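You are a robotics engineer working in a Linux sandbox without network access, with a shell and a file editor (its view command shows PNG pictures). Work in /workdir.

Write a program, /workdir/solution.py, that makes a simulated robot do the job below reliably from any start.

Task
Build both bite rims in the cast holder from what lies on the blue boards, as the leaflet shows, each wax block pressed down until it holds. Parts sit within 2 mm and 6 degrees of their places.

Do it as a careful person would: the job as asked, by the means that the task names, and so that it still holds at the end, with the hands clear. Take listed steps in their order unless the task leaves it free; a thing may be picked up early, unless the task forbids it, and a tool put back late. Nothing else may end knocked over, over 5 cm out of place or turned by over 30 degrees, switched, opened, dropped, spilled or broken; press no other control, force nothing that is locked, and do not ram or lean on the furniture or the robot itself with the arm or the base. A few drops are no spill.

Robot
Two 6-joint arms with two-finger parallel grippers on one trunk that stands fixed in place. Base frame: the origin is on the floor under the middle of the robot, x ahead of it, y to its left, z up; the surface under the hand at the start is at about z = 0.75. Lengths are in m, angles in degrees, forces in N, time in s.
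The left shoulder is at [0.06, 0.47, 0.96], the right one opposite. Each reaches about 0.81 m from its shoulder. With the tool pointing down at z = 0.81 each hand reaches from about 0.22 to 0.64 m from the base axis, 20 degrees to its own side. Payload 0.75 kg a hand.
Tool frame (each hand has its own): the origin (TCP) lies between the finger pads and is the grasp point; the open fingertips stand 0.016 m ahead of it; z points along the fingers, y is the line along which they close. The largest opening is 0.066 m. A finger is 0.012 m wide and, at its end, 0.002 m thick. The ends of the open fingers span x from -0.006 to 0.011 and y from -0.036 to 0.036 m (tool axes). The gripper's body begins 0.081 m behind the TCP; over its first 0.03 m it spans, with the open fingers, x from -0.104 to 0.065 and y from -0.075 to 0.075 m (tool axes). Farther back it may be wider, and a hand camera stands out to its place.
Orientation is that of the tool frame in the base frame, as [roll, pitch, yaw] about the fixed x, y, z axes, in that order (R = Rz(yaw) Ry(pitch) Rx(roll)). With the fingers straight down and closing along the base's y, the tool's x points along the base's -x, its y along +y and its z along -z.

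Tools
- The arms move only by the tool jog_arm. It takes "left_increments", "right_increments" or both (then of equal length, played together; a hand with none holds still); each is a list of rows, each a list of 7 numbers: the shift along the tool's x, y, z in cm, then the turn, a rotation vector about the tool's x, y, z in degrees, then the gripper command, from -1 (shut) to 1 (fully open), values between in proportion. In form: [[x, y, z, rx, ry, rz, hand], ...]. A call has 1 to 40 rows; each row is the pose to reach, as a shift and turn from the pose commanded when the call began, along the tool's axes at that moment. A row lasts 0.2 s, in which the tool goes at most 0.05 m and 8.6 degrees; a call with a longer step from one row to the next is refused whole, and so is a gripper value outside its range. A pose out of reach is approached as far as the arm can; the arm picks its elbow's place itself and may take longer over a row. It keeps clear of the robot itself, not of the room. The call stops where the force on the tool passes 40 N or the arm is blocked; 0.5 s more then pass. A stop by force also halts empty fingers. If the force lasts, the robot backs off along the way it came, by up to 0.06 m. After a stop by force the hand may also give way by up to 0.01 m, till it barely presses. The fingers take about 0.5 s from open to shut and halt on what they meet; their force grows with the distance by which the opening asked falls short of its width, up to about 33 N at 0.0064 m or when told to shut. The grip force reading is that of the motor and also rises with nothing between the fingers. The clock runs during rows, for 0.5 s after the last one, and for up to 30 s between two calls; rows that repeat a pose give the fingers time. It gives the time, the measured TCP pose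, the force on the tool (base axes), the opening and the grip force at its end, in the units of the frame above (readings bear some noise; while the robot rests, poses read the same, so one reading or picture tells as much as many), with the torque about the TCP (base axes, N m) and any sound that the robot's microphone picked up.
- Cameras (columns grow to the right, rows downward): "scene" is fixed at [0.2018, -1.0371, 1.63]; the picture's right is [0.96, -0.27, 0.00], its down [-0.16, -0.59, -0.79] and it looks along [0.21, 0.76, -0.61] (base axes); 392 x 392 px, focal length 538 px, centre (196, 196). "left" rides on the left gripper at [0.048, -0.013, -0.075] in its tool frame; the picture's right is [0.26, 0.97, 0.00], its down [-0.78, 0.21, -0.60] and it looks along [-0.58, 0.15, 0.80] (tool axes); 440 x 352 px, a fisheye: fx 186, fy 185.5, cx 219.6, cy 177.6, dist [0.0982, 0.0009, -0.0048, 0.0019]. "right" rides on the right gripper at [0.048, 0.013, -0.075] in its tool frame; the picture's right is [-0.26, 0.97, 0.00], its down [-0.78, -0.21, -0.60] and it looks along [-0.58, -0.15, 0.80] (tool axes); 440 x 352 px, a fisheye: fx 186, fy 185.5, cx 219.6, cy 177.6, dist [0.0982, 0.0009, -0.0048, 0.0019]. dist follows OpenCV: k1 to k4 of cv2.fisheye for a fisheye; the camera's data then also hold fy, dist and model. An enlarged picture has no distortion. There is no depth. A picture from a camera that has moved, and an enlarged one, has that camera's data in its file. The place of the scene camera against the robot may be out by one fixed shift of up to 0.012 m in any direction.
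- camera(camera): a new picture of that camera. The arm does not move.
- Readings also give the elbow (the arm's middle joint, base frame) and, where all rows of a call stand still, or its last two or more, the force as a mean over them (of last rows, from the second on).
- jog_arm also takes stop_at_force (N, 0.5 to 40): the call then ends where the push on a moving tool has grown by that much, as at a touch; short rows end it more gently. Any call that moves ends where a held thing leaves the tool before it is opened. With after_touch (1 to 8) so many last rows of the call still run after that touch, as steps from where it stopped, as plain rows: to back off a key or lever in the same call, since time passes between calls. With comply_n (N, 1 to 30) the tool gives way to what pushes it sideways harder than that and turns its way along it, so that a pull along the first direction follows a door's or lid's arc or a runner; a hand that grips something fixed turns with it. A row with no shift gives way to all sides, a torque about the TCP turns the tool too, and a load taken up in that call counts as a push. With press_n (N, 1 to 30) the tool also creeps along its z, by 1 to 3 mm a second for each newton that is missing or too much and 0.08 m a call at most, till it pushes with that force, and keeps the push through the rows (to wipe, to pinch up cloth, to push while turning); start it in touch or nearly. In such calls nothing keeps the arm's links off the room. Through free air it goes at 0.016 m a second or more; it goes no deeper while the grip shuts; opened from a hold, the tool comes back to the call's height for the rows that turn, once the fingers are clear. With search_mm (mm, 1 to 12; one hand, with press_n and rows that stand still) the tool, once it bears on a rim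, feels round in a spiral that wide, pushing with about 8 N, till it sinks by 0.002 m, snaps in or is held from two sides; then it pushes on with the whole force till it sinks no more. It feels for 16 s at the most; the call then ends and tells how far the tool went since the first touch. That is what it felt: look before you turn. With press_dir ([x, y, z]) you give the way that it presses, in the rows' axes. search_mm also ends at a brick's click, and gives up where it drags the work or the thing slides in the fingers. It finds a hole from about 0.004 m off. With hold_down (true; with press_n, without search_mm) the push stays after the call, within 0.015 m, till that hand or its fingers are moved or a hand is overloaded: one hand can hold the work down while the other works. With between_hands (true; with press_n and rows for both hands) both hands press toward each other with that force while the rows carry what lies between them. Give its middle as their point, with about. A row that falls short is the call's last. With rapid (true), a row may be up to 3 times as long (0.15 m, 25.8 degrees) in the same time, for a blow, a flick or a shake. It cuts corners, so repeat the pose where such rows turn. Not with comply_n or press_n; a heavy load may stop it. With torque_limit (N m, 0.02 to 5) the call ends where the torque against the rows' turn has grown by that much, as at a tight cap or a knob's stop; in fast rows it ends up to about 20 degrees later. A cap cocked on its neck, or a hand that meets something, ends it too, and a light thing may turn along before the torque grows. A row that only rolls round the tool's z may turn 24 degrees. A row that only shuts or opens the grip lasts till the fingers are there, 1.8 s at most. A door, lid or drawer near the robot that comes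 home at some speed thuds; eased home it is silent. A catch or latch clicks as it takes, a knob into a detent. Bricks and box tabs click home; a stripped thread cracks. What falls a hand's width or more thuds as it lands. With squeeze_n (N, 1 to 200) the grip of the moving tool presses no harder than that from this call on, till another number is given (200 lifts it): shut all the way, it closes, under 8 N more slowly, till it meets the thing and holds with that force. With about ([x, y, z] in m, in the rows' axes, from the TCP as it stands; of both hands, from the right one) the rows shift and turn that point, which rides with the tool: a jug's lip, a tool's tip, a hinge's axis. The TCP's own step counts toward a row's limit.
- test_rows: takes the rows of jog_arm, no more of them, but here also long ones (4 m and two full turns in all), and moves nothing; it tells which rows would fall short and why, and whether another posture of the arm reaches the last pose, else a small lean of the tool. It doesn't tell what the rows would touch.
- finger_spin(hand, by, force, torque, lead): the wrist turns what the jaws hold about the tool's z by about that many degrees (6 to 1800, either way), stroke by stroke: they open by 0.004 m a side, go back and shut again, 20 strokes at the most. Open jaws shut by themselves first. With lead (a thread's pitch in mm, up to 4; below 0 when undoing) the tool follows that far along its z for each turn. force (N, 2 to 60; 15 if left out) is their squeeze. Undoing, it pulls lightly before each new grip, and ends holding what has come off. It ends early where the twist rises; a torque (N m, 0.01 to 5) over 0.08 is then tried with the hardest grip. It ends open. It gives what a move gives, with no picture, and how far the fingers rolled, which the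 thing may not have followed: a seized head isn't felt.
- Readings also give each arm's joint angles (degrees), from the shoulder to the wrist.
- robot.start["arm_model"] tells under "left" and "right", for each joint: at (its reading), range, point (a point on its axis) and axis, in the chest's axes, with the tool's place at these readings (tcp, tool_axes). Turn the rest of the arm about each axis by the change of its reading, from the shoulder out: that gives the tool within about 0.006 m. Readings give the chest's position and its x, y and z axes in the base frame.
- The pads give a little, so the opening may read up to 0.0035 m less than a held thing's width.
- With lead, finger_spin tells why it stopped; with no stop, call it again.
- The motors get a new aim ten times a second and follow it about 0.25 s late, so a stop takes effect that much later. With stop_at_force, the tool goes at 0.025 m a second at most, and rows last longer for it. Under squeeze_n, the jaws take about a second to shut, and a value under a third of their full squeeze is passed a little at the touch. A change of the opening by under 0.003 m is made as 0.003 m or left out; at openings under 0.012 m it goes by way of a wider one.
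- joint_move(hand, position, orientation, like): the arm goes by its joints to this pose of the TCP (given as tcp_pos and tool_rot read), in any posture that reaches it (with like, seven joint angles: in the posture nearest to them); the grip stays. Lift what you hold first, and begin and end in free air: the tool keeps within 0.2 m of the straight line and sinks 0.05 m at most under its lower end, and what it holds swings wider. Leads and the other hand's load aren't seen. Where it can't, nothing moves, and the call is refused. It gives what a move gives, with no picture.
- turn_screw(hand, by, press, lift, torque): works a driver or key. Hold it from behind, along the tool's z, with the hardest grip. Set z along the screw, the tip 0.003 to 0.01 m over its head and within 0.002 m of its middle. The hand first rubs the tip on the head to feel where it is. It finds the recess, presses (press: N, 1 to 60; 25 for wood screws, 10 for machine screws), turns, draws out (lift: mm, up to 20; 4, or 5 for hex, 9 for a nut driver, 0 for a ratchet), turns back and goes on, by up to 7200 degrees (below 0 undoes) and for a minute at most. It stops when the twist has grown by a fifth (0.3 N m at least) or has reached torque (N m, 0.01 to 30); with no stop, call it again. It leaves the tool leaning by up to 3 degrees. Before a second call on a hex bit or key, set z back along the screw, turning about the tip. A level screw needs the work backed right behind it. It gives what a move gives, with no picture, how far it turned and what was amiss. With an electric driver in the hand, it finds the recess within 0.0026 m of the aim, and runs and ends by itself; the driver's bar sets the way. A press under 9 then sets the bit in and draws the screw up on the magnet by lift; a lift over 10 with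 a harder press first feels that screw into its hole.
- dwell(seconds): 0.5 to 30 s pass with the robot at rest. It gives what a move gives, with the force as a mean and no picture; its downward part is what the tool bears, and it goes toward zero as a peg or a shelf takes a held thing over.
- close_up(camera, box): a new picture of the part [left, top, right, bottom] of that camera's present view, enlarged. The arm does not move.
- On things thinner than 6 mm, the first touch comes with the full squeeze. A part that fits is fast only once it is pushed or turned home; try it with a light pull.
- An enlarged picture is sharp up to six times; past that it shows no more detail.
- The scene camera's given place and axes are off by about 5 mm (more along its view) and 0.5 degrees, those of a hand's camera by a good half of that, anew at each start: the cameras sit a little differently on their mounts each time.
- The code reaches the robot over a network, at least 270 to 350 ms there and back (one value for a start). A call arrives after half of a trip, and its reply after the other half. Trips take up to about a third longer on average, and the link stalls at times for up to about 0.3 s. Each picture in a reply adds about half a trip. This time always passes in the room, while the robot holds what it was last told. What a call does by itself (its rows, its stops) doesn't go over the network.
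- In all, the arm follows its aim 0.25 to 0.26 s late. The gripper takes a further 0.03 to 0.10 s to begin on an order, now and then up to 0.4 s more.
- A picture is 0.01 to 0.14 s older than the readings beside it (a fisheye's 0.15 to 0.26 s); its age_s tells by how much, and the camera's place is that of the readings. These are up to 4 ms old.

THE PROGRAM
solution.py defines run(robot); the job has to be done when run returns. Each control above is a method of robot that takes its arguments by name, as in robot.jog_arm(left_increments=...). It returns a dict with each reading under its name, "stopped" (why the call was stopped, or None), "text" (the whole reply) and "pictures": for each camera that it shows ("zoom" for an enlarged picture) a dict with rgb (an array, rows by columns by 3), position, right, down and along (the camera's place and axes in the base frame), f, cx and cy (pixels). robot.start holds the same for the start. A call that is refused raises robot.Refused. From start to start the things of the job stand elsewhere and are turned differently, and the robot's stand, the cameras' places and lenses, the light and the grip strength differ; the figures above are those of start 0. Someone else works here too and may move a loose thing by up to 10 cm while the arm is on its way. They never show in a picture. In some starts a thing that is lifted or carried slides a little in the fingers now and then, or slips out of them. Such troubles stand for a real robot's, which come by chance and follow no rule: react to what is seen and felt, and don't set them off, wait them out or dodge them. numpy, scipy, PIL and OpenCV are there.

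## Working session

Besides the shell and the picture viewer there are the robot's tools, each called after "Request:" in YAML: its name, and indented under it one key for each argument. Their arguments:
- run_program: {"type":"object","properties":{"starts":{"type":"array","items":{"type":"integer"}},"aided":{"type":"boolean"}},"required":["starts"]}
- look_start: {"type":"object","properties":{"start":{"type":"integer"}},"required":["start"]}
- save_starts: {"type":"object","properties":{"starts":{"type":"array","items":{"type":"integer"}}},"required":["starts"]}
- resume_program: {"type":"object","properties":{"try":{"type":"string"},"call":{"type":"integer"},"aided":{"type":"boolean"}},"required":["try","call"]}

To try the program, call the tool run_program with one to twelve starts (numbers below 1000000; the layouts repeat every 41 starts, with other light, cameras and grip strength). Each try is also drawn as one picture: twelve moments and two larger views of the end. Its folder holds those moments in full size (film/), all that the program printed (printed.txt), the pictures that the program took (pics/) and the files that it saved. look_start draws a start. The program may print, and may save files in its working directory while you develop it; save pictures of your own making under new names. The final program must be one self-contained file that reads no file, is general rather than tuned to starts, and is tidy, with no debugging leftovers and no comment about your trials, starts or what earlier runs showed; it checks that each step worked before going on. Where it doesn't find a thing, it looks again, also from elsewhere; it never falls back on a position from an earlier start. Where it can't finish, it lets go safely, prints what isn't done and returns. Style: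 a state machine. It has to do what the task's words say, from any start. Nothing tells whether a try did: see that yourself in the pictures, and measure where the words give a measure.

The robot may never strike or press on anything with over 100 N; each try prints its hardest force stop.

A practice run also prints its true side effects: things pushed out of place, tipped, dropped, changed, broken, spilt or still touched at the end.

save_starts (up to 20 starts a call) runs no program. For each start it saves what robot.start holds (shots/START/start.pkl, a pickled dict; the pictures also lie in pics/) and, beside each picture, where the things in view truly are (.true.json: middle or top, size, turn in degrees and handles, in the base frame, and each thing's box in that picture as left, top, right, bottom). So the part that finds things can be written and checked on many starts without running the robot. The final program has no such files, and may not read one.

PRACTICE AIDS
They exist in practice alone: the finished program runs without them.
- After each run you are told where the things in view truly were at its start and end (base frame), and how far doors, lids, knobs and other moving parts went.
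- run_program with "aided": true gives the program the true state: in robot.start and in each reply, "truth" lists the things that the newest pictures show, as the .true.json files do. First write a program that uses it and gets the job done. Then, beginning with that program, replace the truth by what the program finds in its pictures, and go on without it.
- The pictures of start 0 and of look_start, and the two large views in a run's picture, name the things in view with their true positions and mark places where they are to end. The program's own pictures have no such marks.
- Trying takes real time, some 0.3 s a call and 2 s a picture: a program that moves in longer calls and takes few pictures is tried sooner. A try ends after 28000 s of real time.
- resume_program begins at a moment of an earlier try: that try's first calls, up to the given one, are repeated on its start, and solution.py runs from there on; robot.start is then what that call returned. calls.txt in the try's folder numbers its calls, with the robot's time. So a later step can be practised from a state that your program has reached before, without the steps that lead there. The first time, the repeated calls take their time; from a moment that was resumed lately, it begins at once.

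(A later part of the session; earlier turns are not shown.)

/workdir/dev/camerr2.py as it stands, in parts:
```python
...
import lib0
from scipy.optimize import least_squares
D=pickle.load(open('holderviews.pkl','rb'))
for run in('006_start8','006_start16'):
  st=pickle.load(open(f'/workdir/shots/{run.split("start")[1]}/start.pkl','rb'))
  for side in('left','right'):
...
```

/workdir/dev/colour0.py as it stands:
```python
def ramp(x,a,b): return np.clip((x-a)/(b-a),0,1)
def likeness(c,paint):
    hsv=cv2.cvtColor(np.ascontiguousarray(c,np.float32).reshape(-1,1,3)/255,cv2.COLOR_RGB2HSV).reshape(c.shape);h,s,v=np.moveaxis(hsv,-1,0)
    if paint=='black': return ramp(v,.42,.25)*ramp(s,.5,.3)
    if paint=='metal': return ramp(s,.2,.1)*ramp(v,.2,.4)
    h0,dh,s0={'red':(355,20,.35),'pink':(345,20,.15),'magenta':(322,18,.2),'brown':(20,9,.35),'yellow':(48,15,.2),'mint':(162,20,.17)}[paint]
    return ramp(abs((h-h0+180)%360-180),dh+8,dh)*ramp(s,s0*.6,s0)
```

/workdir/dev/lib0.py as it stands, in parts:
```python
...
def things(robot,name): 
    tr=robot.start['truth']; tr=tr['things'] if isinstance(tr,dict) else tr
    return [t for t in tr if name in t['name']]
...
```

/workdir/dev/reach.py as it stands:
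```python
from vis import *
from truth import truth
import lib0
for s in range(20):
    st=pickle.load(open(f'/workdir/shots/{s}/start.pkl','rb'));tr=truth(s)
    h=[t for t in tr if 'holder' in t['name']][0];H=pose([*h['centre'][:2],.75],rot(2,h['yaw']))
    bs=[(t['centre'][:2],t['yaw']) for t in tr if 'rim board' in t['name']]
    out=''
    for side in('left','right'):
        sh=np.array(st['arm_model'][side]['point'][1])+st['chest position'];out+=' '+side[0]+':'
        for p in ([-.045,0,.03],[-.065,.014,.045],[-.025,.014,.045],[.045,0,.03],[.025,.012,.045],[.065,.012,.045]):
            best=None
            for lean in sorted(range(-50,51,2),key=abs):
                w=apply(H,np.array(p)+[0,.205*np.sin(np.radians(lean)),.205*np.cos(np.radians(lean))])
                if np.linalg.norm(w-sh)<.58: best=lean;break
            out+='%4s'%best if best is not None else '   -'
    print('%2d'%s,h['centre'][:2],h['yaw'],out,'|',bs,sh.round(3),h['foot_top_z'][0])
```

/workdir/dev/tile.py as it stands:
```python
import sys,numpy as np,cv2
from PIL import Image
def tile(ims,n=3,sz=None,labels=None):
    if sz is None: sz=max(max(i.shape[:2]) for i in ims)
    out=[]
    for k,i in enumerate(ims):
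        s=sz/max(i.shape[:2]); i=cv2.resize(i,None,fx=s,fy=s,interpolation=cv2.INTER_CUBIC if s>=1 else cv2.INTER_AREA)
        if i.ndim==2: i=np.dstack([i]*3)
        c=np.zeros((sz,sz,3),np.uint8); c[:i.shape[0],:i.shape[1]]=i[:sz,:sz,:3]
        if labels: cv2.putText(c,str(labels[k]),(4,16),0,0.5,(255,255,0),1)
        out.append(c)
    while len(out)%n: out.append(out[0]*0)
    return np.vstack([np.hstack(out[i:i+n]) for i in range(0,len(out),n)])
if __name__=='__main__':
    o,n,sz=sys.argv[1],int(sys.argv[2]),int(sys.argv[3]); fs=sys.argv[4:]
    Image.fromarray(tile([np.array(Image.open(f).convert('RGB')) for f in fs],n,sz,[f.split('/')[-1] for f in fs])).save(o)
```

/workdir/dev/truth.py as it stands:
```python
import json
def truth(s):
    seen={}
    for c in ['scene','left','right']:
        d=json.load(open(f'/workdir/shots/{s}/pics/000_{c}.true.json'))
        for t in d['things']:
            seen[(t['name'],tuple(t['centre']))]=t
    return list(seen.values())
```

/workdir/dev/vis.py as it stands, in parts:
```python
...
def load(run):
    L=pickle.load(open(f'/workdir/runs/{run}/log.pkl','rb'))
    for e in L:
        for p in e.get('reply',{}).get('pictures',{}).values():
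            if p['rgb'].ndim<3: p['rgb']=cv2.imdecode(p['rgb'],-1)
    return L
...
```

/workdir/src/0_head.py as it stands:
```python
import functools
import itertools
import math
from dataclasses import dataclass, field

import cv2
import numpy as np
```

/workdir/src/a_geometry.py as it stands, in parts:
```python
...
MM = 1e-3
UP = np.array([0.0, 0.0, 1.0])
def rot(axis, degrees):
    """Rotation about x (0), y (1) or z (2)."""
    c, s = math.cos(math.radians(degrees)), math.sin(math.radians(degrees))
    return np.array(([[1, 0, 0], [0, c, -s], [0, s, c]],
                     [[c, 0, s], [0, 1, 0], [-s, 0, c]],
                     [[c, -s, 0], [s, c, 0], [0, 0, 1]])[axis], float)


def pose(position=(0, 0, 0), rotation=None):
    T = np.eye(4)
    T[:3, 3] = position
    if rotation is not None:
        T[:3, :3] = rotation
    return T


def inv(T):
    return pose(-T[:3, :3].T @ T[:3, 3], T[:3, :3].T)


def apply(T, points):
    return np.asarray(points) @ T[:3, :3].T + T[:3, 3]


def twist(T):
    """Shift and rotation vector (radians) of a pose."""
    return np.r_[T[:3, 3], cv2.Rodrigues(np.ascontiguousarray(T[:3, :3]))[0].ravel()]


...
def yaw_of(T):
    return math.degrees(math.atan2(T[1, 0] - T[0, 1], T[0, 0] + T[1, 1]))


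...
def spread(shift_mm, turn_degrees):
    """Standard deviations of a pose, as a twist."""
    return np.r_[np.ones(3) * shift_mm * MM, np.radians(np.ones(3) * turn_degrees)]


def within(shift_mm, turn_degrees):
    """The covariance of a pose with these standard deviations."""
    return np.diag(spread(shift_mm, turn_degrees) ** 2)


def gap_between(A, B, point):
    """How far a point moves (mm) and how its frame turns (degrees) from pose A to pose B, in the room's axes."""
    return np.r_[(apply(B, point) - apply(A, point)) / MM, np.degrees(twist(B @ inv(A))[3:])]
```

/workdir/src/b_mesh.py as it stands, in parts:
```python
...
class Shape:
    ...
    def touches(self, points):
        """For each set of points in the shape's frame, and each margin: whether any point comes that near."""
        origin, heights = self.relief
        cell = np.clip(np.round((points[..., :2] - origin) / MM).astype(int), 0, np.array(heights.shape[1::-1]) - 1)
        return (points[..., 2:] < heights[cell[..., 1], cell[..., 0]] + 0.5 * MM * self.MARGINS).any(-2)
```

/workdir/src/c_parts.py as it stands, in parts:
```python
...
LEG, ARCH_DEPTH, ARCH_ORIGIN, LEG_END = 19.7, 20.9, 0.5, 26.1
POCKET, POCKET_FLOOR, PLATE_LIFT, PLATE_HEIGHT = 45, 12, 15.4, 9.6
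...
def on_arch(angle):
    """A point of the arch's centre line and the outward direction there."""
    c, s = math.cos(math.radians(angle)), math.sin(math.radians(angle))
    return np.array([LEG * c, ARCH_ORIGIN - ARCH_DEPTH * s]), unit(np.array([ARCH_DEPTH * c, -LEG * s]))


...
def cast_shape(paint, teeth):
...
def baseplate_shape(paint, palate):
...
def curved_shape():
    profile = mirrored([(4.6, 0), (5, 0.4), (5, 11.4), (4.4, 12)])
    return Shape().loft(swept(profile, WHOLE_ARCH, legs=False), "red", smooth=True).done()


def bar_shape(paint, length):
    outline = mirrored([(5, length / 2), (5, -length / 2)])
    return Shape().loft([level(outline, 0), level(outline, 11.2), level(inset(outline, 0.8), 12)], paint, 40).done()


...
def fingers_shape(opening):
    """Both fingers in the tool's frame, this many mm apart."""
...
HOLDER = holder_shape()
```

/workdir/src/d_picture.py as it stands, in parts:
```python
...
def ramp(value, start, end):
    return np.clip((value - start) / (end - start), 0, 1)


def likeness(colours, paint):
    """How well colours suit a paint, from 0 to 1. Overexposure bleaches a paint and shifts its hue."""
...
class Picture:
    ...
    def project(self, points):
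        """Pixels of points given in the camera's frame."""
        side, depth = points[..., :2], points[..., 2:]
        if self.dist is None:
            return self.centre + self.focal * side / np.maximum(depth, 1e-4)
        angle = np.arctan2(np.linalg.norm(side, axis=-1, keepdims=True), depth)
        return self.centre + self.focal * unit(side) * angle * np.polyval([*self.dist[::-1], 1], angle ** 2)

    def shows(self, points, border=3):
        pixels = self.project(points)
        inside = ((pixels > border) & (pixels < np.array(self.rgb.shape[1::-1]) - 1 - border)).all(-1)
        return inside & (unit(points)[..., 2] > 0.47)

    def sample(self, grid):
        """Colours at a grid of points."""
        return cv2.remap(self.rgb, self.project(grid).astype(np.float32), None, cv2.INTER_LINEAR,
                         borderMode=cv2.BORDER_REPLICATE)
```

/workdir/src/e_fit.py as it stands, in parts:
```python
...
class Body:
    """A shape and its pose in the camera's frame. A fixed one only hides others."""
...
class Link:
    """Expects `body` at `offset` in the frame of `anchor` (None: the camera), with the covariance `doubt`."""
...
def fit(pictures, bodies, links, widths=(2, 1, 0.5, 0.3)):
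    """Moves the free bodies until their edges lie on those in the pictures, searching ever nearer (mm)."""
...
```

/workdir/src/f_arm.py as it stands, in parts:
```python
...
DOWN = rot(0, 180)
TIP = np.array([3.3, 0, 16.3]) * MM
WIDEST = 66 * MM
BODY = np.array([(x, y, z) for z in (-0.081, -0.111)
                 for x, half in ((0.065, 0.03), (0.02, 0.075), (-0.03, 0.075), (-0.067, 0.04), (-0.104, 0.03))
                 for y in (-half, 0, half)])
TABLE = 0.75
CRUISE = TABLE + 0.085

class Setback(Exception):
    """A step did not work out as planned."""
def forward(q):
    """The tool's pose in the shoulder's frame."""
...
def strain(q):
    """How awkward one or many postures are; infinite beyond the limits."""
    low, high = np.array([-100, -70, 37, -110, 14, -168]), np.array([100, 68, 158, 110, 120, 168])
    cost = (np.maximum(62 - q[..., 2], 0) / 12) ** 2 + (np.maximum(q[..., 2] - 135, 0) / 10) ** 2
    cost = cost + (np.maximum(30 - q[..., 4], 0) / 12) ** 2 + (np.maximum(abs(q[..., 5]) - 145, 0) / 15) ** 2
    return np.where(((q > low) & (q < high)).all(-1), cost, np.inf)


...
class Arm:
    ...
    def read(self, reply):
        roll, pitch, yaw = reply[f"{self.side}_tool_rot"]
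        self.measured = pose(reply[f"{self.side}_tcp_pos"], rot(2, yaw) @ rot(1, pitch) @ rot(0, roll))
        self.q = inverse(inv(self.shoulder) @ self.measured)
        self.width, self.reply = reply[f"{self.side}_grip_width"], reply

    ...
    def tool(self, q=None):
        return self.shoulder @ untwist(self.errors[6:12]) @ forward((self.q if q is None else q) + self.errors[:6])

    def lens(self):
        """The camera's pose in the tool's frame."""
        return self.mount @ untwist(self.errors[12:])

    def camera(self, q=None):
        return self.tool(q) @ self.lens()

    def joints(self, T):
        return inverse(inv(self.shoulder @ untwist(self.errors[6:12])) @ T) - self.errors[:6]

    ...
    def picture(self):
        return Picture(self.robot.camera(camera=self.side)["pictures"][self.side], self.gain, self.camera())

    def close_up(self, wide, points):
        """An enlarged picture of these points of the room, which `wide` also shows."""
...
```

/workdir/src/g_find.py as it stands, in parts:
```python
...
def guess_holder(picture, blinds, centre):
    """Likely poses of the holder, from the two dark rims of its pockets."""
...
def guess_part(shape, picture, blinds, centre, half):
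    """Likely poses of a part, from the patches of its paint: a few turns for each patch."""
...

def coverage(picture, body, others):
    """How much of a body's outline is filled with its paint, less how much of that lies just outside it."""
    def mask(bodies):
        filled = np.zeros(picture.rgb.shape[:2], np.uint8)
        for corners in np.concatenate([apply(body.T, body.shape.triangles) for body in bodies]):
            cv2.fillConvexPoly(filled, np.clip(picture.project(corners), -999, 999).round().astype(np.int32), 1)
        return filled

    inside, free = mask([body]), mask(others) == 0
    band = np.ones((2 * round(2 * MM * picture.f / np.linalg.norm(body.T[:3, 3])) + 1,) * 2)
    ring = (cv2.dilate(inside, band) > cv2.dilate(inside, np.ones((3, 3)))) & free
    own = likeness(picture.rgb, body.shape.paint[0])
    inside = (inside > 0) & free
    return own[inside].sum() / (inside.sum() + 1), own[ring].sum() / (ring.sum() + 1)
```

View /workdir/view/a.png

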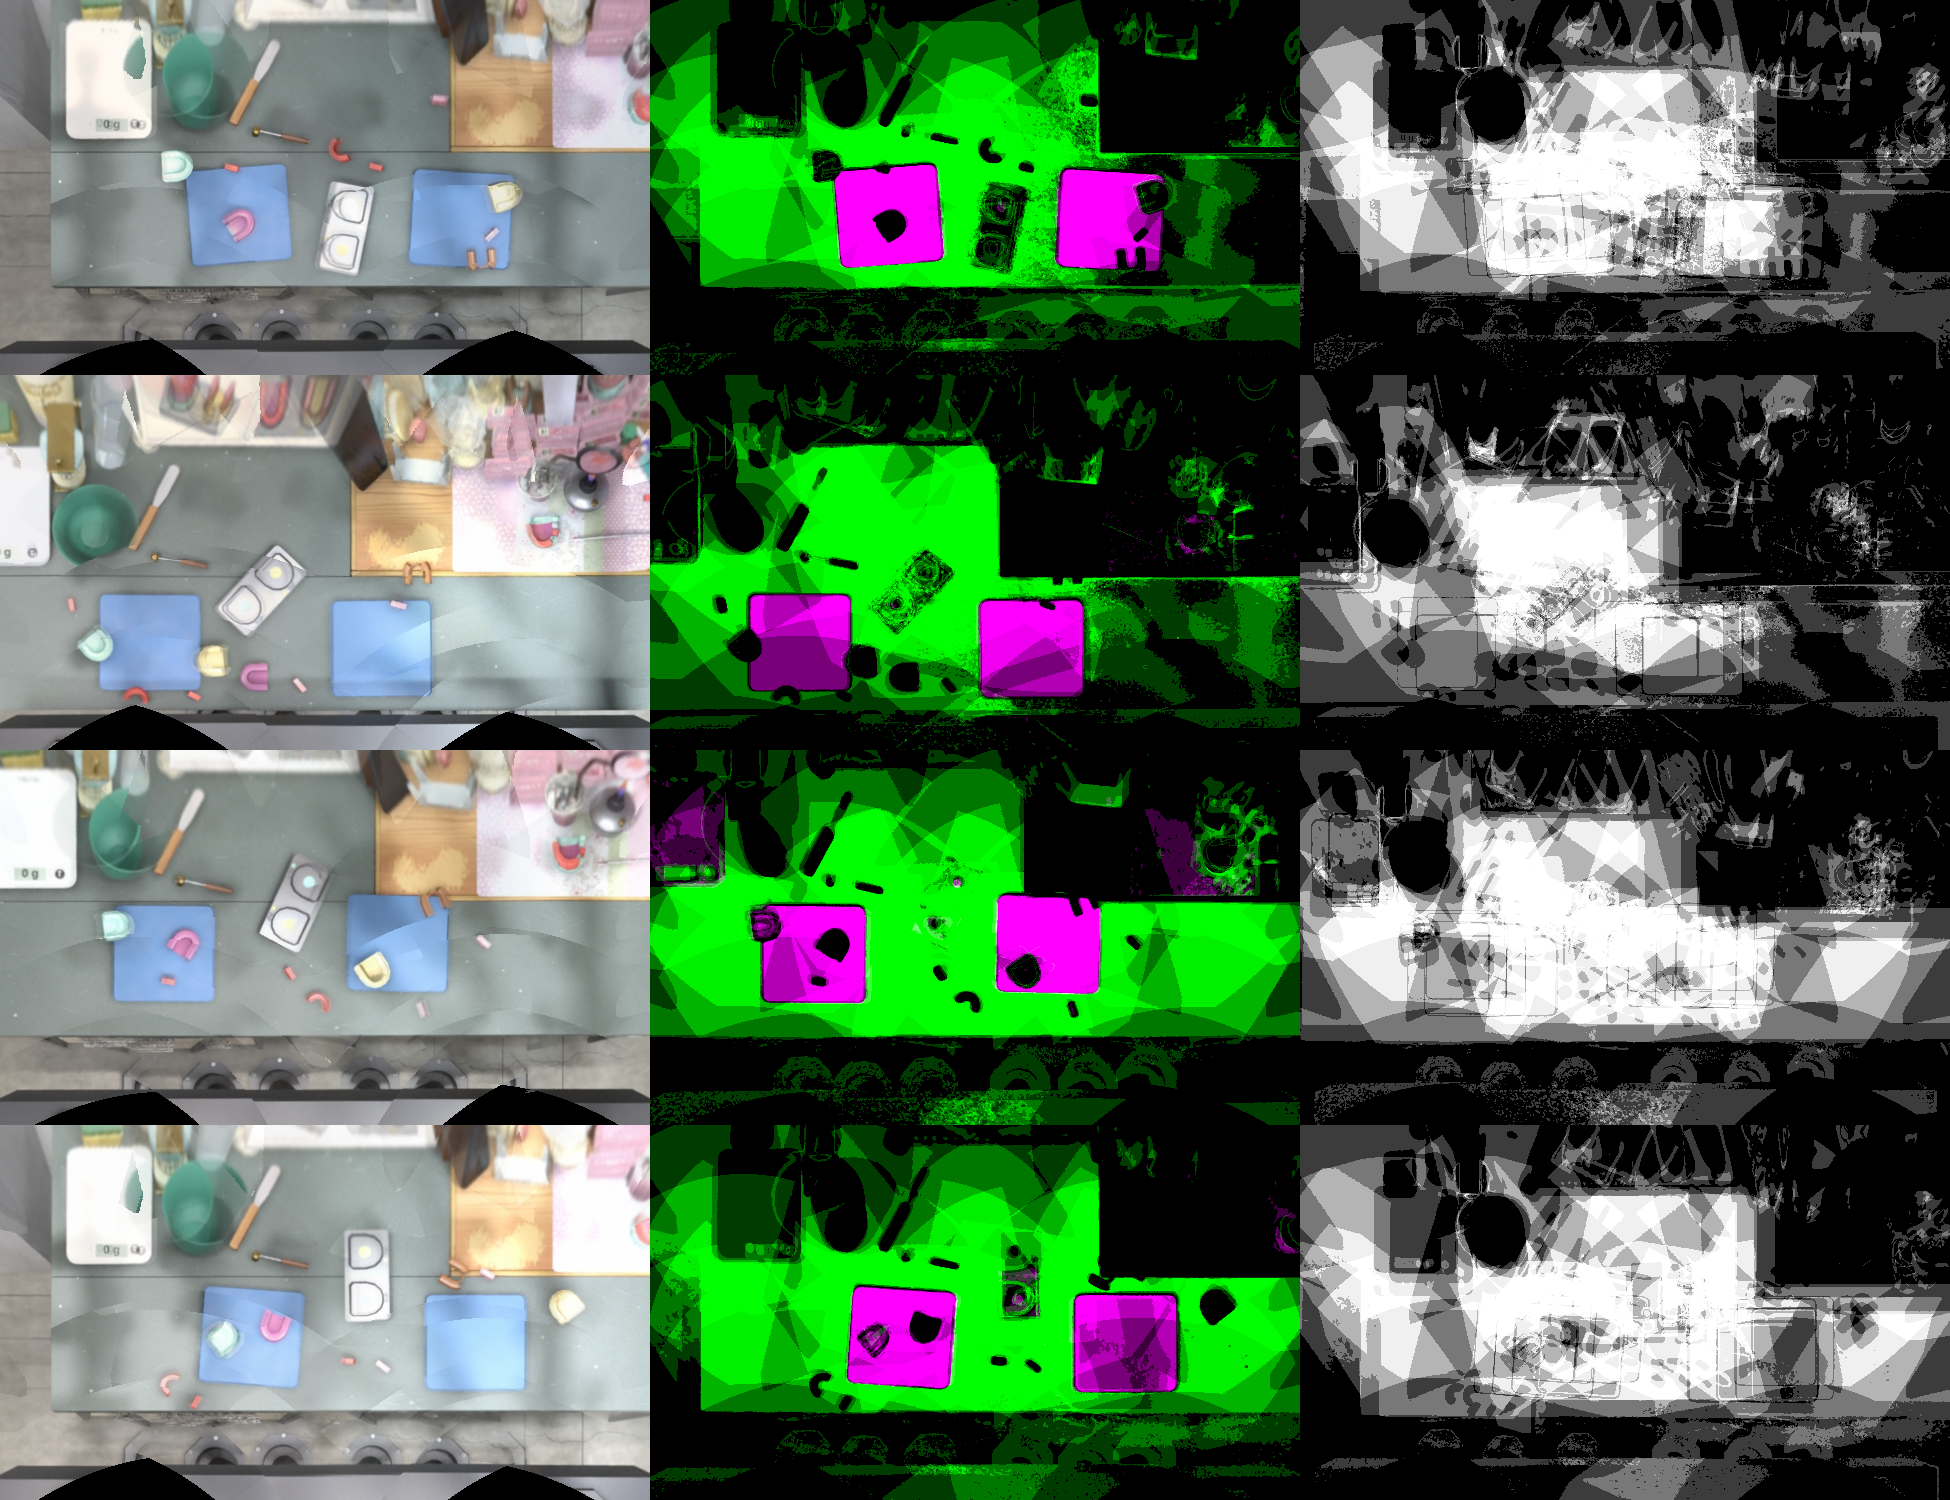

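```bash
cd /workdir/dev && python reach.py | cut -c1-95,150-230 | head -22; python - <<'E'
from vis import *
L=load('011_start0')
for e in L:
    if e['call']=='close_up':
        z=e['reply']['pictures']['zoom'];print(e['kw'],z['rgb'].shape,z['f'],z['cx'],z['cy'])
        if e.get('tag')=='holder':break
print(L[5]['reply']['text'])
print(L[-1]['reply']['clock'],len(L))
E
```

```text
 0 [0.395, -0.041] 169.0  l: -30 -46 -26  -2 -10   0 r:   0   0   0   0   0   0 | [([0.412, -0..96] 0.75
 1 [0.524, 0.006] 148.0  l:   -   -   -   -   - -24 r:  30  28  24  24  20  18 | [([0.409, -0.296] 0.75
 2 [0.406, 0.12] -63.0  l:   0   0   0   0   0   0 r:   -   -   - -28 -38 -28 | [([0.434, -0.126] 0.75
 3 [0.522, -0.046] -93.0  l: -36 -34   -   -   -   - r: -42   - -36  -8 -16  -6 | [([0.396, 0.2.96] 0.75
 4 [0.546, -0.086] 1.0  l:   -  44   -   -   -   - r:  -4   0 -14   - -38   - | [([0.426, 0.149 0.75
 5 [0.59, 0.075] 84.0  l:  42  42  30  20  20  14 r:   -   -   -   -   -   - | [([0.472, -0.157] 0.75
 6 [0.535, -0.006] 156.0  l:   -   -   -   -   - -34 r:  36  34  28  22  20  16 | [([0.418, 0.2.96] 0.75
 7 [0.418, 0.129] -43.0  l:   0   0   0   0   0   0 r: -42   - -46 -34 -40 -36 | [([0.304, -0.16] 0.75
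 8 [0.475, 0.018] -76.0  l:   0   0 -12   -   -   - r: -36 -50 -34 -14 -20 -14 | [([0.415, 0.25 0.75
 9 [0.522, 0.054] 157.0  l:   -   -   -   0 -24   0 r:  48  46  38  34  32  28 | [([0.415, 0.3].75
10 [0.485, -0.013] -84.0  l: -14 -10 -28   -   -   - r: -34 -50 -30  -6 -16  -6 | [([0.421, 0.2.96] 0.75
11 [0.503, 0.058] -89.0  l:   0   0  -8 -26 -22 -40 r:   -   -   - -36   - -32 | [([0.398, 0.3096] 0.75
12 [0.507, 0.027] -88.0  l:  -8  -6 -18 -46 -38   - r:   -   -   - -24 -36 -22 | [([0.415, 0.2596] 0.75
13 [0.37, 0.173] 174.0  l:   0   0   0   0   0   0 r:   -   -  46  40  38  32 | [([0.367, 0.3456] 0.75
14 [0.542, 0.06] 155.0  l:   -   -   - -12   -   0 r:   -   -  44  40  38  34 | [([0.443, 0.3236] 0.75
15 [0.543, 0.028] -92.0  l: -18 -18 -28   - -46   - r:   -   -   - -38   - -34 | [([0.434, 0.2796] 0.75
16 [0.443, 0.008] -77.0  l:   0   0  -4   - -42   - r: -26 -38 -24  -4 -10  -2 | [([0.365, 0.25] 0.75
17 [0.438, 0.038] 179.0  l: -12 -22 -10   0   0   0 r:  32  36  22  10  12   4 | [([0.402, -0.196] 0.75
18 [0.399, -0.03] -135.0  l:  -6 -10 -10 -12 -14 -16 r:   -   -   2   0   0   0 | [([0.416, 0.196] 0.75
19 [0.569, -0.033] -40.0  l:   -   -   -   -   -   - r: -26 -30 -30 -32 -34 -38 | [([0.465, -0.6] 0.75
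{'camera': 'left', 'box': [175, 14, 274, 113]} (440, 440, 3) 580.9 199.7 647.9
{'camera': 'left', 'box': [82, 14, 179, 111]} (440, 440, 3) 469.4 531.6 615.7
{'camera': 'left', 'box': [212, 14, 321, 123]} (440, 440, 3) 490.6 50.7 587.1
{'camera': 'left', 'box': [110, 14, 331, 234]} (440, 440, 3) 267.5 217.6 337.9
clock: 14.0
left_tcp_pos: [0.2827, 0.4818, 0.9325]
left_tool_rot: [-179.8, -4.7, -177.5]
left_contact_force: [2.7, -0.2, 3.4]
left_mean force: [2.46, -0.46, 4.05]
left_moment: [0.08, 0.4, -0.01]
left_grip_width: 0.066
left_gripper_force: 0.1
left_joint angles: [-3.1, -16.8, 0.0, 133.1, 0.1, 68.4, -0.7]
left_elbow: [0.0299, 0.4679, 1.264]
right_tcp_pos: [0.3009, -0.468, 1.001]
right_tool_rot: [180.0, 0.3, 180.0]
right_contact_force: [5.7, 0.4, 2.8]
right_mean force: [6.28, 0.39, 2.96]
right_moment: [0.07, 0.12, -0.07]
right_grip_width: 0.066
right_gripper_force: 0.1
right_joint angles: [0.5, -21.4, 0.0, 123.0, 0.0, 78.1, 0.4]
right_elbow: [0.0059, -0.4698, 1.2611]
left joints allow a turn about the tool's z of: [170.0, -170.0]
chest position: [0.0, -0.0, 0.96]
chest axes: [[1.0, 0.0, 0.0], [0.0, 1.0, 0.0], [0.0, 0.0, 1.0]]
221.9 119
```

```bash
cd /workdir && cat > src/h_calibrate.py <<'E'


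def best_fit(pictures, shape, guesses, others, doubt, widths):
    """Fits a shape from each guess (room poses) and returns the body that suits the pictures best."""
    bodies = [Body(shape, inv(pictures[0].T) @ guess) for guess in guesses]
    for body in bodies:
        fit(pictures, [body, *others], [Link(None, body, body.T, doubt)], widths)
    return max(bodies, key=lambda body: body.score)


def sight_holder(arm, centre, load=()):
    """Searches a new picture for the holder; returns the pictures and the holder as a body, or None."""
    wide, others = arm.picture(), [arm.fingers(), *load]
    guesses = guess_holder(wide, others[0], centre)
    pictures = [wide, arm.close_up(wide, apply(guesses[0], HOLDER.corners))]
    body = best_fit(pictures, HOLDER, guesses, others, within(8, 4), (3, 2, 1.5, 1, 0.5, 0.3))
    return (pictures, body) if body.score > 0.45 and body.seen > 0.3 else None


def sight_part(shape, arm, picture, centre, half):
    """Yields the rating and room pose of each likely part of this shape in an enlarged picture."""
    fingers = arm.fingers()
    for guesses in guess_part(shape, picture, fingers, centre, half):
        body = best_fit([picture], shape, guesses, [fingers], within(5, [8, 8, 10]), (2.5, 1.5, 1, 0.5, 0.3))
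        inside, ring = coverage(picture, body, [fingers])
        lowest = apply(picture.T @ body.T, shape.corners)[:, 2].min() - TABLE
        if picture.shows(apply(body.T, shape.corners)).all() and -0.012 < lowest < 0.02:
            yield body.score * (inside - 0.5 * ring), picture.T @ body.T


# ------------------------------------------------------------------ calibration

@dataclass
class Sighting:
    """Where an arm's camera saw the holder and the fingers, in its own frame."""
    arm: Arm
    q: np.ndarray
    picture: Picture
    holder: np.ndarray
    fingers: np.ndarray = None


def calibrate(arms, sightings):
    """Sets the arms' errors so that all sightings agree. Returns the holder's pose and the misfit of each sighting."""
    def holder_at(x):
        return pose([x[0], x[1], TABLE], rot(2, x[2]))

    def misfits(x):
        for arm, errors in zip(arms, x[3:].reshape(2, -1)):
            arm.errors = errors * arm.ERROR_SPREAD
        return np.array([gap_between(holder_at(x), s.arm.camera(s.q) @ s.holder, HOLDER.middle)
                         for s in sightings]) / [0.3, 0.3, 0.4, 0.2, 0.2, 0.12]

    def residuals(x):
        rows = [misfits(x).ravel(), x[3:]]
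        for arm in arms:
            own = [s for s in sightings if s.arm is arm]
            rows.append(np.mean([(arm.tool(s.q) - arm.shoulder @ forward(s.q))[:3, 3] for s in own], 0) / (3 * MM))
            rows += [twist(arm.lens() @ s.fingers) / spread(0.3, 0.3) for s in own if s.fingers is not None]
        return np.concatenate(rows)

    seen = sightings[0].arm.camera(sightings[0].q) @ sightings[0].holder
    start = np.r_[seen[:2, 3], yaw_of(seen), np.concatenate([arm.errors / arm.ERROR_SPREAD for arm in arms])]
    x = least_squares(residuals, start, x_scale="jac", loss="soft_l1", f_scale=2.5, ftol=1e-4).x
    return holder_at(x), np.linalg.norm(misfits(x), axis=1)


def sight_fingers(sighting):
    body = Body(fingers_shape(66), inv(sighting.arm.lens()))
    fit([sighting.picture], [body], [Link(None, body, body.T, within(3, 0.25))], (4, 3, 2, 1, 0.5, 0.3))
    sighting.fingers = body.T if body.score > 0.5 else None
E
cat > src/i_plan.py <<'E'


# ------------------------------------------------------------------ the parts and how to hold them

@dataclass(eq=False)
class Grip:
    """The tool's pose in a part's frame, and the part's width between the fingers."""
    T: np.ndarray
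    width: float
    cost: float


def grips_at(x, y, z, direction, width, cost=0.0, leans=range(-48, 49, 8)):
    """Grips with the fingertips about a point (mm), closing along a direction (degrees from x), at many leans."""
    grips = []
    for turn, lean in itertools.product((90, 270), leans):
        R = rot(2, direction + turn) @ rot(1, lean) @ DOWN
        tip = np.array([x, y, z + 4.85 * abs(math.sin(math.radians(lean)))]) * MM
        grips.append(Grip(pose(tip - R @ TIP, R), width * MM, cost + ((lean - CAMERA_LEAN) / 22) ** 2))
    return grips


def arch_grips(angles, z, width, cost):
    """Grips that pinch the arch at these angles along it."""
    stations = [(*on_arch(angle), cost + ((angle - 90) / 60) ** 2) for angle in angles]
    return [grip for point, out, extra in stations
            for grip in grips_at(*point, z, math.degrees(math.atan2(out[1], out[0])), width, extra)]


@dataclass(eq=False)
class Part:
    """A thing of the job: where it belongs on its base, and where it is (T in the room, offset on the holder)."""
    name: str
    shape: Shape
    base: "Part" = None
    seat: np.ndarray = None
    grips: list = ()
    hovers: tuple = ()
    wax: bool = False
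    symmetric: bool = False
    T: np.ndarray = None
    offset: np.ndarray = None

    def nominal(self):
        """Its place in the holder's frame."""
        return np.eye(4) if self.base is None else self.base.nominal() @ self.seat

    def corners(self):
        return apply(self.T, self.shape.corners)


def leaflet(holder):
    """The parts in the order in which they are put on."""
    def at(x, y, z):
        return pose(np.array([x, y, z]) * MM)

    def cast(name, shape, x):
        return Part(name, shape, holder, at(x, 0, POCKET_FLOOR),
                    grips_at(0, 8, 6.5, 0, 58) + grips_at(0, 0.5, 6.5, 90, 57, 1.5), (7,))

    def bars(paint, length, base):
        shape, grips = bar_shape(paint, length), grips_at(0, 0, 3.5, 0, 10) + grips_at(0, 0, 3.5, 90, length, 1.5)
        return [Part(f"{which} {paint} block", shape, base, at(x, LEG_END - length / 2, PLATE_HEIGHT), grips,
                     (15, 3), wax=True, symmetric=True) for which, x in (("first", -LEG), ("second", LEG))]

    mint = cast("mint cast", cast_shape("mint", False), -POCKET)
    yellow = cast("yellow cast", cast_shape("yellow", True), POCKET)
    upper = Part("upper baseplate", baseplate_shape("magenta", True), mint, at(0, 0, PLATE_LIFT),
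                 grips_at(0, 8, 2.5, 0, 55) + arch_grips((30, 60, 90, 120, 150), 3.5, 15, 3), (10,))
    lower = Part("lower baseplate", baseplate_shape("brown", False), yellow, at(0, 0, PLATE_LIFT),
                 grips_at(0, 8, 2.5, 0, 55) + arch_grips((22, 158), 3.5, 15, 3), (19, 9))
    curved = Part("curved block", curved_shape(), upper, at(0, 0, PLATE_HEIGHT),
                  arch_grips((30, 50, 70, 90, 110, 130, 150), 3.5, 10, 0), (3,), wax=True)
    return [mint, upper, curved, *bars("red", 24, upper), yellow, lower, *bars("pink", 29, lower)]


# ------------------------------------------------------------------ planning

class Floor:
    """A map of where the pictures showed bare bench or bare board."""

    ORIGIN, CELL, SIZE = np.array([0.14, -0.7]), 2 * MM, (350, 700)

    def __init__(self):
        self.cells = self.ORIGIN + np.moveaxis(np.indices(self.SIZE), 0, -1) * self.CELL
        self.votes, self.weight = np.zeros((2, *self.SIZE)), np.full((2, *self.SIZE), 1e-9)

    def add(self, picture, blinds):
        covered = cv2.dilate(silhouette(picture, [blinds]), np.ones((9, 9)))
        for n, (height, paint) in enumerate(((0, "bench"), (BOARD, "blue"))):
            points = apply(inv(picture.T), np.dstack([self.cells, np.full(self.SIZE, TABLE + height)]))
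            free = cv2.remap(covered, picture.project(points).astype(np.float32), None, cv2.INTER_NEAREST) == 0
            weight = picture.shows(points) * free * np.linalg.norm(points, axis=2) ** -6
            self.votes[n] += weight * likeness(picture.sample(points), paint)
            self.weight[n] += weight

    def finish(self):
        bench, board = (self.votes / self.weight > 0.4).astype(np.uint8)
        board = cv2.morphologyEx(board, cv2.MORPH_OPEN, np.ones((9, 9)))
        rows = np.flatnonzero(board.any(1))
        self.bare = cv2.morphologyEx(bench | board, cv2.MORPH_CLOSE, np.ones((7, 7)))
        bench[:rows[0] if len(rows) else 0] = 0
        self.room = np.maximum(*[cv2.distanceTransform(mask, cv2.DIST_L2, 5) for mask in (bench & ~board, board)])
        self.room *= self.CELL
        self.heights = TABLE + BOARD * cv2.morphologyEx(board, cv2.MORPH_CLOSE, np.ones((21, 21)))

    def at(self, points):
        cell = np.clip(np.round((points[..., :2] - self.ORIGIN) / self.CELL).astype(int), 0, np.array(self.SIZE) - 1)
        return cell[..., 0], cell[..., 1]

    def spots(self, radius):
        """Level places with this much bare room around them."""
        chosen = np.zeros(self.SIZE, bool)
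        chosen[::12, ::12] = True
        chosen &= (self.room > radius) & (self.cells[..., 0] < 0.6) & (abs(self.cells[..., 1]) < 0.36)
        return np.c_[self.cells[chosen], self.heights[chosen]]


@functools.lru_cache(maxsize=None)
def hand_points(opening):
    """Points on the fingers, this many mm apart, and on the hand's body."""
    fingers = fingers_shape(opening).points
    fingers = fingers[(fingers[:, 2] > 0) | (np.arange(len(fingers)) % 5 == 0)]
    face = BODY[BODY[:, 2] > -0.1]
    between = [(a + b) / 2 for a, b in itertools.combinations(face, 2)]
    return np.r_[fingers, BODY, np.unique(np.round(between, 3), axis=0)]


class Planner:
    """Chooses the hand and grip for a part, and a place to set it down on the way where one grip will not do."""

    STAGING_COST = 7

    def __init__(self, arms, things, floor):
        self.arms, self.things, self.floor = arms, things, floor

    def reach_cost(self, arm, tools):
        cost = strain(arm.joints(tools)) + strain(arm.joints(tools + pose(0.04 * UP) - np.eye(4)))
        return np.where(arm.sign * tools[..., 1, 3] > -0.25, cost / 2, np.inf)

    def crowding_cost(self, part, T, grips, play):
        """The cost of how near each grip, opened by `play`, comes to the bench and to other things."""
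        hands = [apply(T @ grip.T, hand_points(round(min(grip.width + play, WIDEST) / MM))) for grip in grips]
        points = np.array([hand[:min(map(len, hands))] for hand in hands])
        cells, height = self.floor.at(points), points[..., 2]
        above = (height - np.minimum(self.floor.heights[cells], apply(T, part.shape.corners)[:, 2].min() + 0.03)).min(1)
        cost = 30 * ramp(above, 2 * MM, -2 * MM) + 30 * ramp(height[:, -60:].min(1), TABLE + 0.02, TABLE)
        far = np.linalg.norm(points[..., :2] - T[:2, 3], axis=-1) > 0.05
        beyond = points[..., 0] > T[0, 3] + 0.03
        cost += 8 * (far & beyond & (height < CRUISE) & (self.floor.bare[cells] == 0)).any(1)
        for other in self.things:
            if other is not part and other.T is not None and np.linalg.norm((other.T - T)[:3, 3]) < 0.3:
                cost += other.shape.touches(apply(inv(other.T), points)) @ [25, 2, 0.5]
        return cost

    def costs(self, part, T, holds, play):
        """The cost of each hold, an arm with a grip, with the part at T."""
        reach = np.array([self.reach_cost(arm, T @ grip.T) for arm, grip in holds])
        usable = np.flatnonzero(np.isfinite(reach))
        if len(usable):
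            reach[usable] += self.crowding_cost(part, T, [holds[n][1] for n in usable], play)
        return reach

    def holds(self, part):
        return list(itertools.product(self.arms, part.grips))

    def stages(self, part):
        """Poses in which the part could be set down."""
        radius = np.linalg.norm((part.shape.high - part.shape.low)[:2]) / 2 + 8 * MM
        return np.array([pose(spot, rot(2, yaw)) @ pose(-part.shape.middle * [1, 1, 0])
                         for spot in self.floor.spots(radius) for yaw in range(0, 360, 30)]).reshape(-1, 4, 4)

    def stage_costs(self, stages, holds):
        """For each stage and hold, the cost of the reach and of the hand's nearness to the bench."""
        return np.array([self.reach_cost(arm, stages @ grip.T) + grip.cost
                         + 30 * ramp(apply(grip.T, BODY)[:, 2].min(), 0.02, 0) for arm, grip in holds]).T

    def seat_costs(self, part, goal, holds):
        """For each hold, the cost of seating the part, and the pose (of its equal ones) in which that is."""
        goals = [goal @ pose(rotation=rot(2, turn)) for turn in ((0, 180) if part.symmetric else (0,))]
        costs = np.array([self.costs(part, T, holds, 5 * MM) for T in goals]) + [grip.cost for _, grip in holds]
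        return 1.5 * costs.min(0), [goals[n] for n in costs.argmin(0)]

    def onward_costs(self, part, goal, stages):
        """The least cost of finishing from each stage, and from each hold."""
        holds = self.holds(part)
        at_stage, at_seat = self.stage_costs(stages, holds), self.seat_costs(part, goal, holds)[0]
        from_hold = at_seat
        for _ in range(2):
            from_stage = (at_stage + from_hold).min(1) + self.STAGING_COST
            from_hold = np.minimum(at_seat, (at_stage + from_stage[:, None]).min(0, initial=np.inf))
        return from_stage, from_hold

    def choose_hold(self, part, goal):
        holds = self.holds(part)
        costs = self.costs(part, part.T, holds, 12 * MM) + self.onward_costs(part, goal, self.stages(part))[1]
        if not np.isfinite(costs.min()):
            raise Setback(f"no hand can bring the {part.name} to its place")
        return holds[costs.argmin()]

    def choose_stage(self, part, goal, hold):
        """Where to set a held part down, or None if it is best seated as it is held."""
        stages = self.stages(part)
        costs = self.stage_costs(stages, [hold])[:, 0] + self.onward_costs(part, goal, stages)[0]
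        best, least = None, self.seat_costs(part, goal, [hold])[0][0]
        for n in np.argsort(costs)[:150]:
            if costs[n] < least:
                cost = costs[n] + self.crowding_cost(part, stages[n], [hold[1]], 12 * MM)[0]
                best, least = (stages[n], cost) if cost < least else (best, least)
        return best
E
python - <<'E'
import re
p='/workdir/src/0_head.py';s=open(p).read();s=s.replace('from dataclasses import dataclass, field','from dataclasses import dataclass').rstrip()+'\nfrom scipy.optimize import least_squares\n\n';open(p,'w').write(s)
p='/workdir/src/g_find.py';s=open(p).read()
i=s.index('def coverage')
s=s[:i]+'''def silhouette(picture, bodies):
    filled = np.zeros(picture.rgb.shape[:2], np.uint8)
    for corners in np.concatenate([apply(body.T, body.shape.triangles) for body in bodies]):
        cv2.fillConvexPoly(filled, np.clip(picture.project(corners), -999, 999).round().astype(np.int32), 1)
    return filled


def coverage(picture, body, others):
    """How much of a body's outline is filled with its paint, and how much of a band just outside it."""
    inside, free = silhouette(picture, [body]), silhouette(picture, others) == 0
    band = np.ones((2 * round(2 * MM * picture.f / np.linalg.norm(body.T[:3, 3])) + 1,) * 2)
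    ring = (cv2.dilate(inside, band) > cv2.dilate(inside, np.ones((3, 3)))) & free
    own = likeness(picture.rgb, body.shape.paint[0])
    inside = (inside > 0) & free
    return own[inside].sum() / (inside.sum() + 1), own[ring].sum() / (ring.sum() + 1)
'''
open(p,'w').write(s)
p='/workdir/src/f_arm.py';s=open(p).read()
s=s.replace('TABLE = 0.75\n','TABLE, BOARD = 0.75, 8 * MM\nCAMERA_LEAN = 6\n')
open(p,'w').write(s)
E
cd dev; python - <<'E'
from vis import *
for lean in(-30,30):
    g=grips_at(0,0,0,0,10,leans=[lean])[0];print(lean,g.T[:3,:3].round(2).tolist(),apply(g.T,[.048,0,-.075]))
print([len(hand_points(o)) for o in (15,22,66)])
E
```

```text
-30 [[0.0, 1.0, 0.0], [0.87, -0.0, 0.5], [0.5, 0.0, -0.87]] [-0.   -0.01  0.1 ]
30 [[0.0, 1.0, 0.0], [0.87, -0.0, -0.5], [-0.5, 0.0, -0.87]] [-0.    0.08  0.06]
[302, 302, 302]
```

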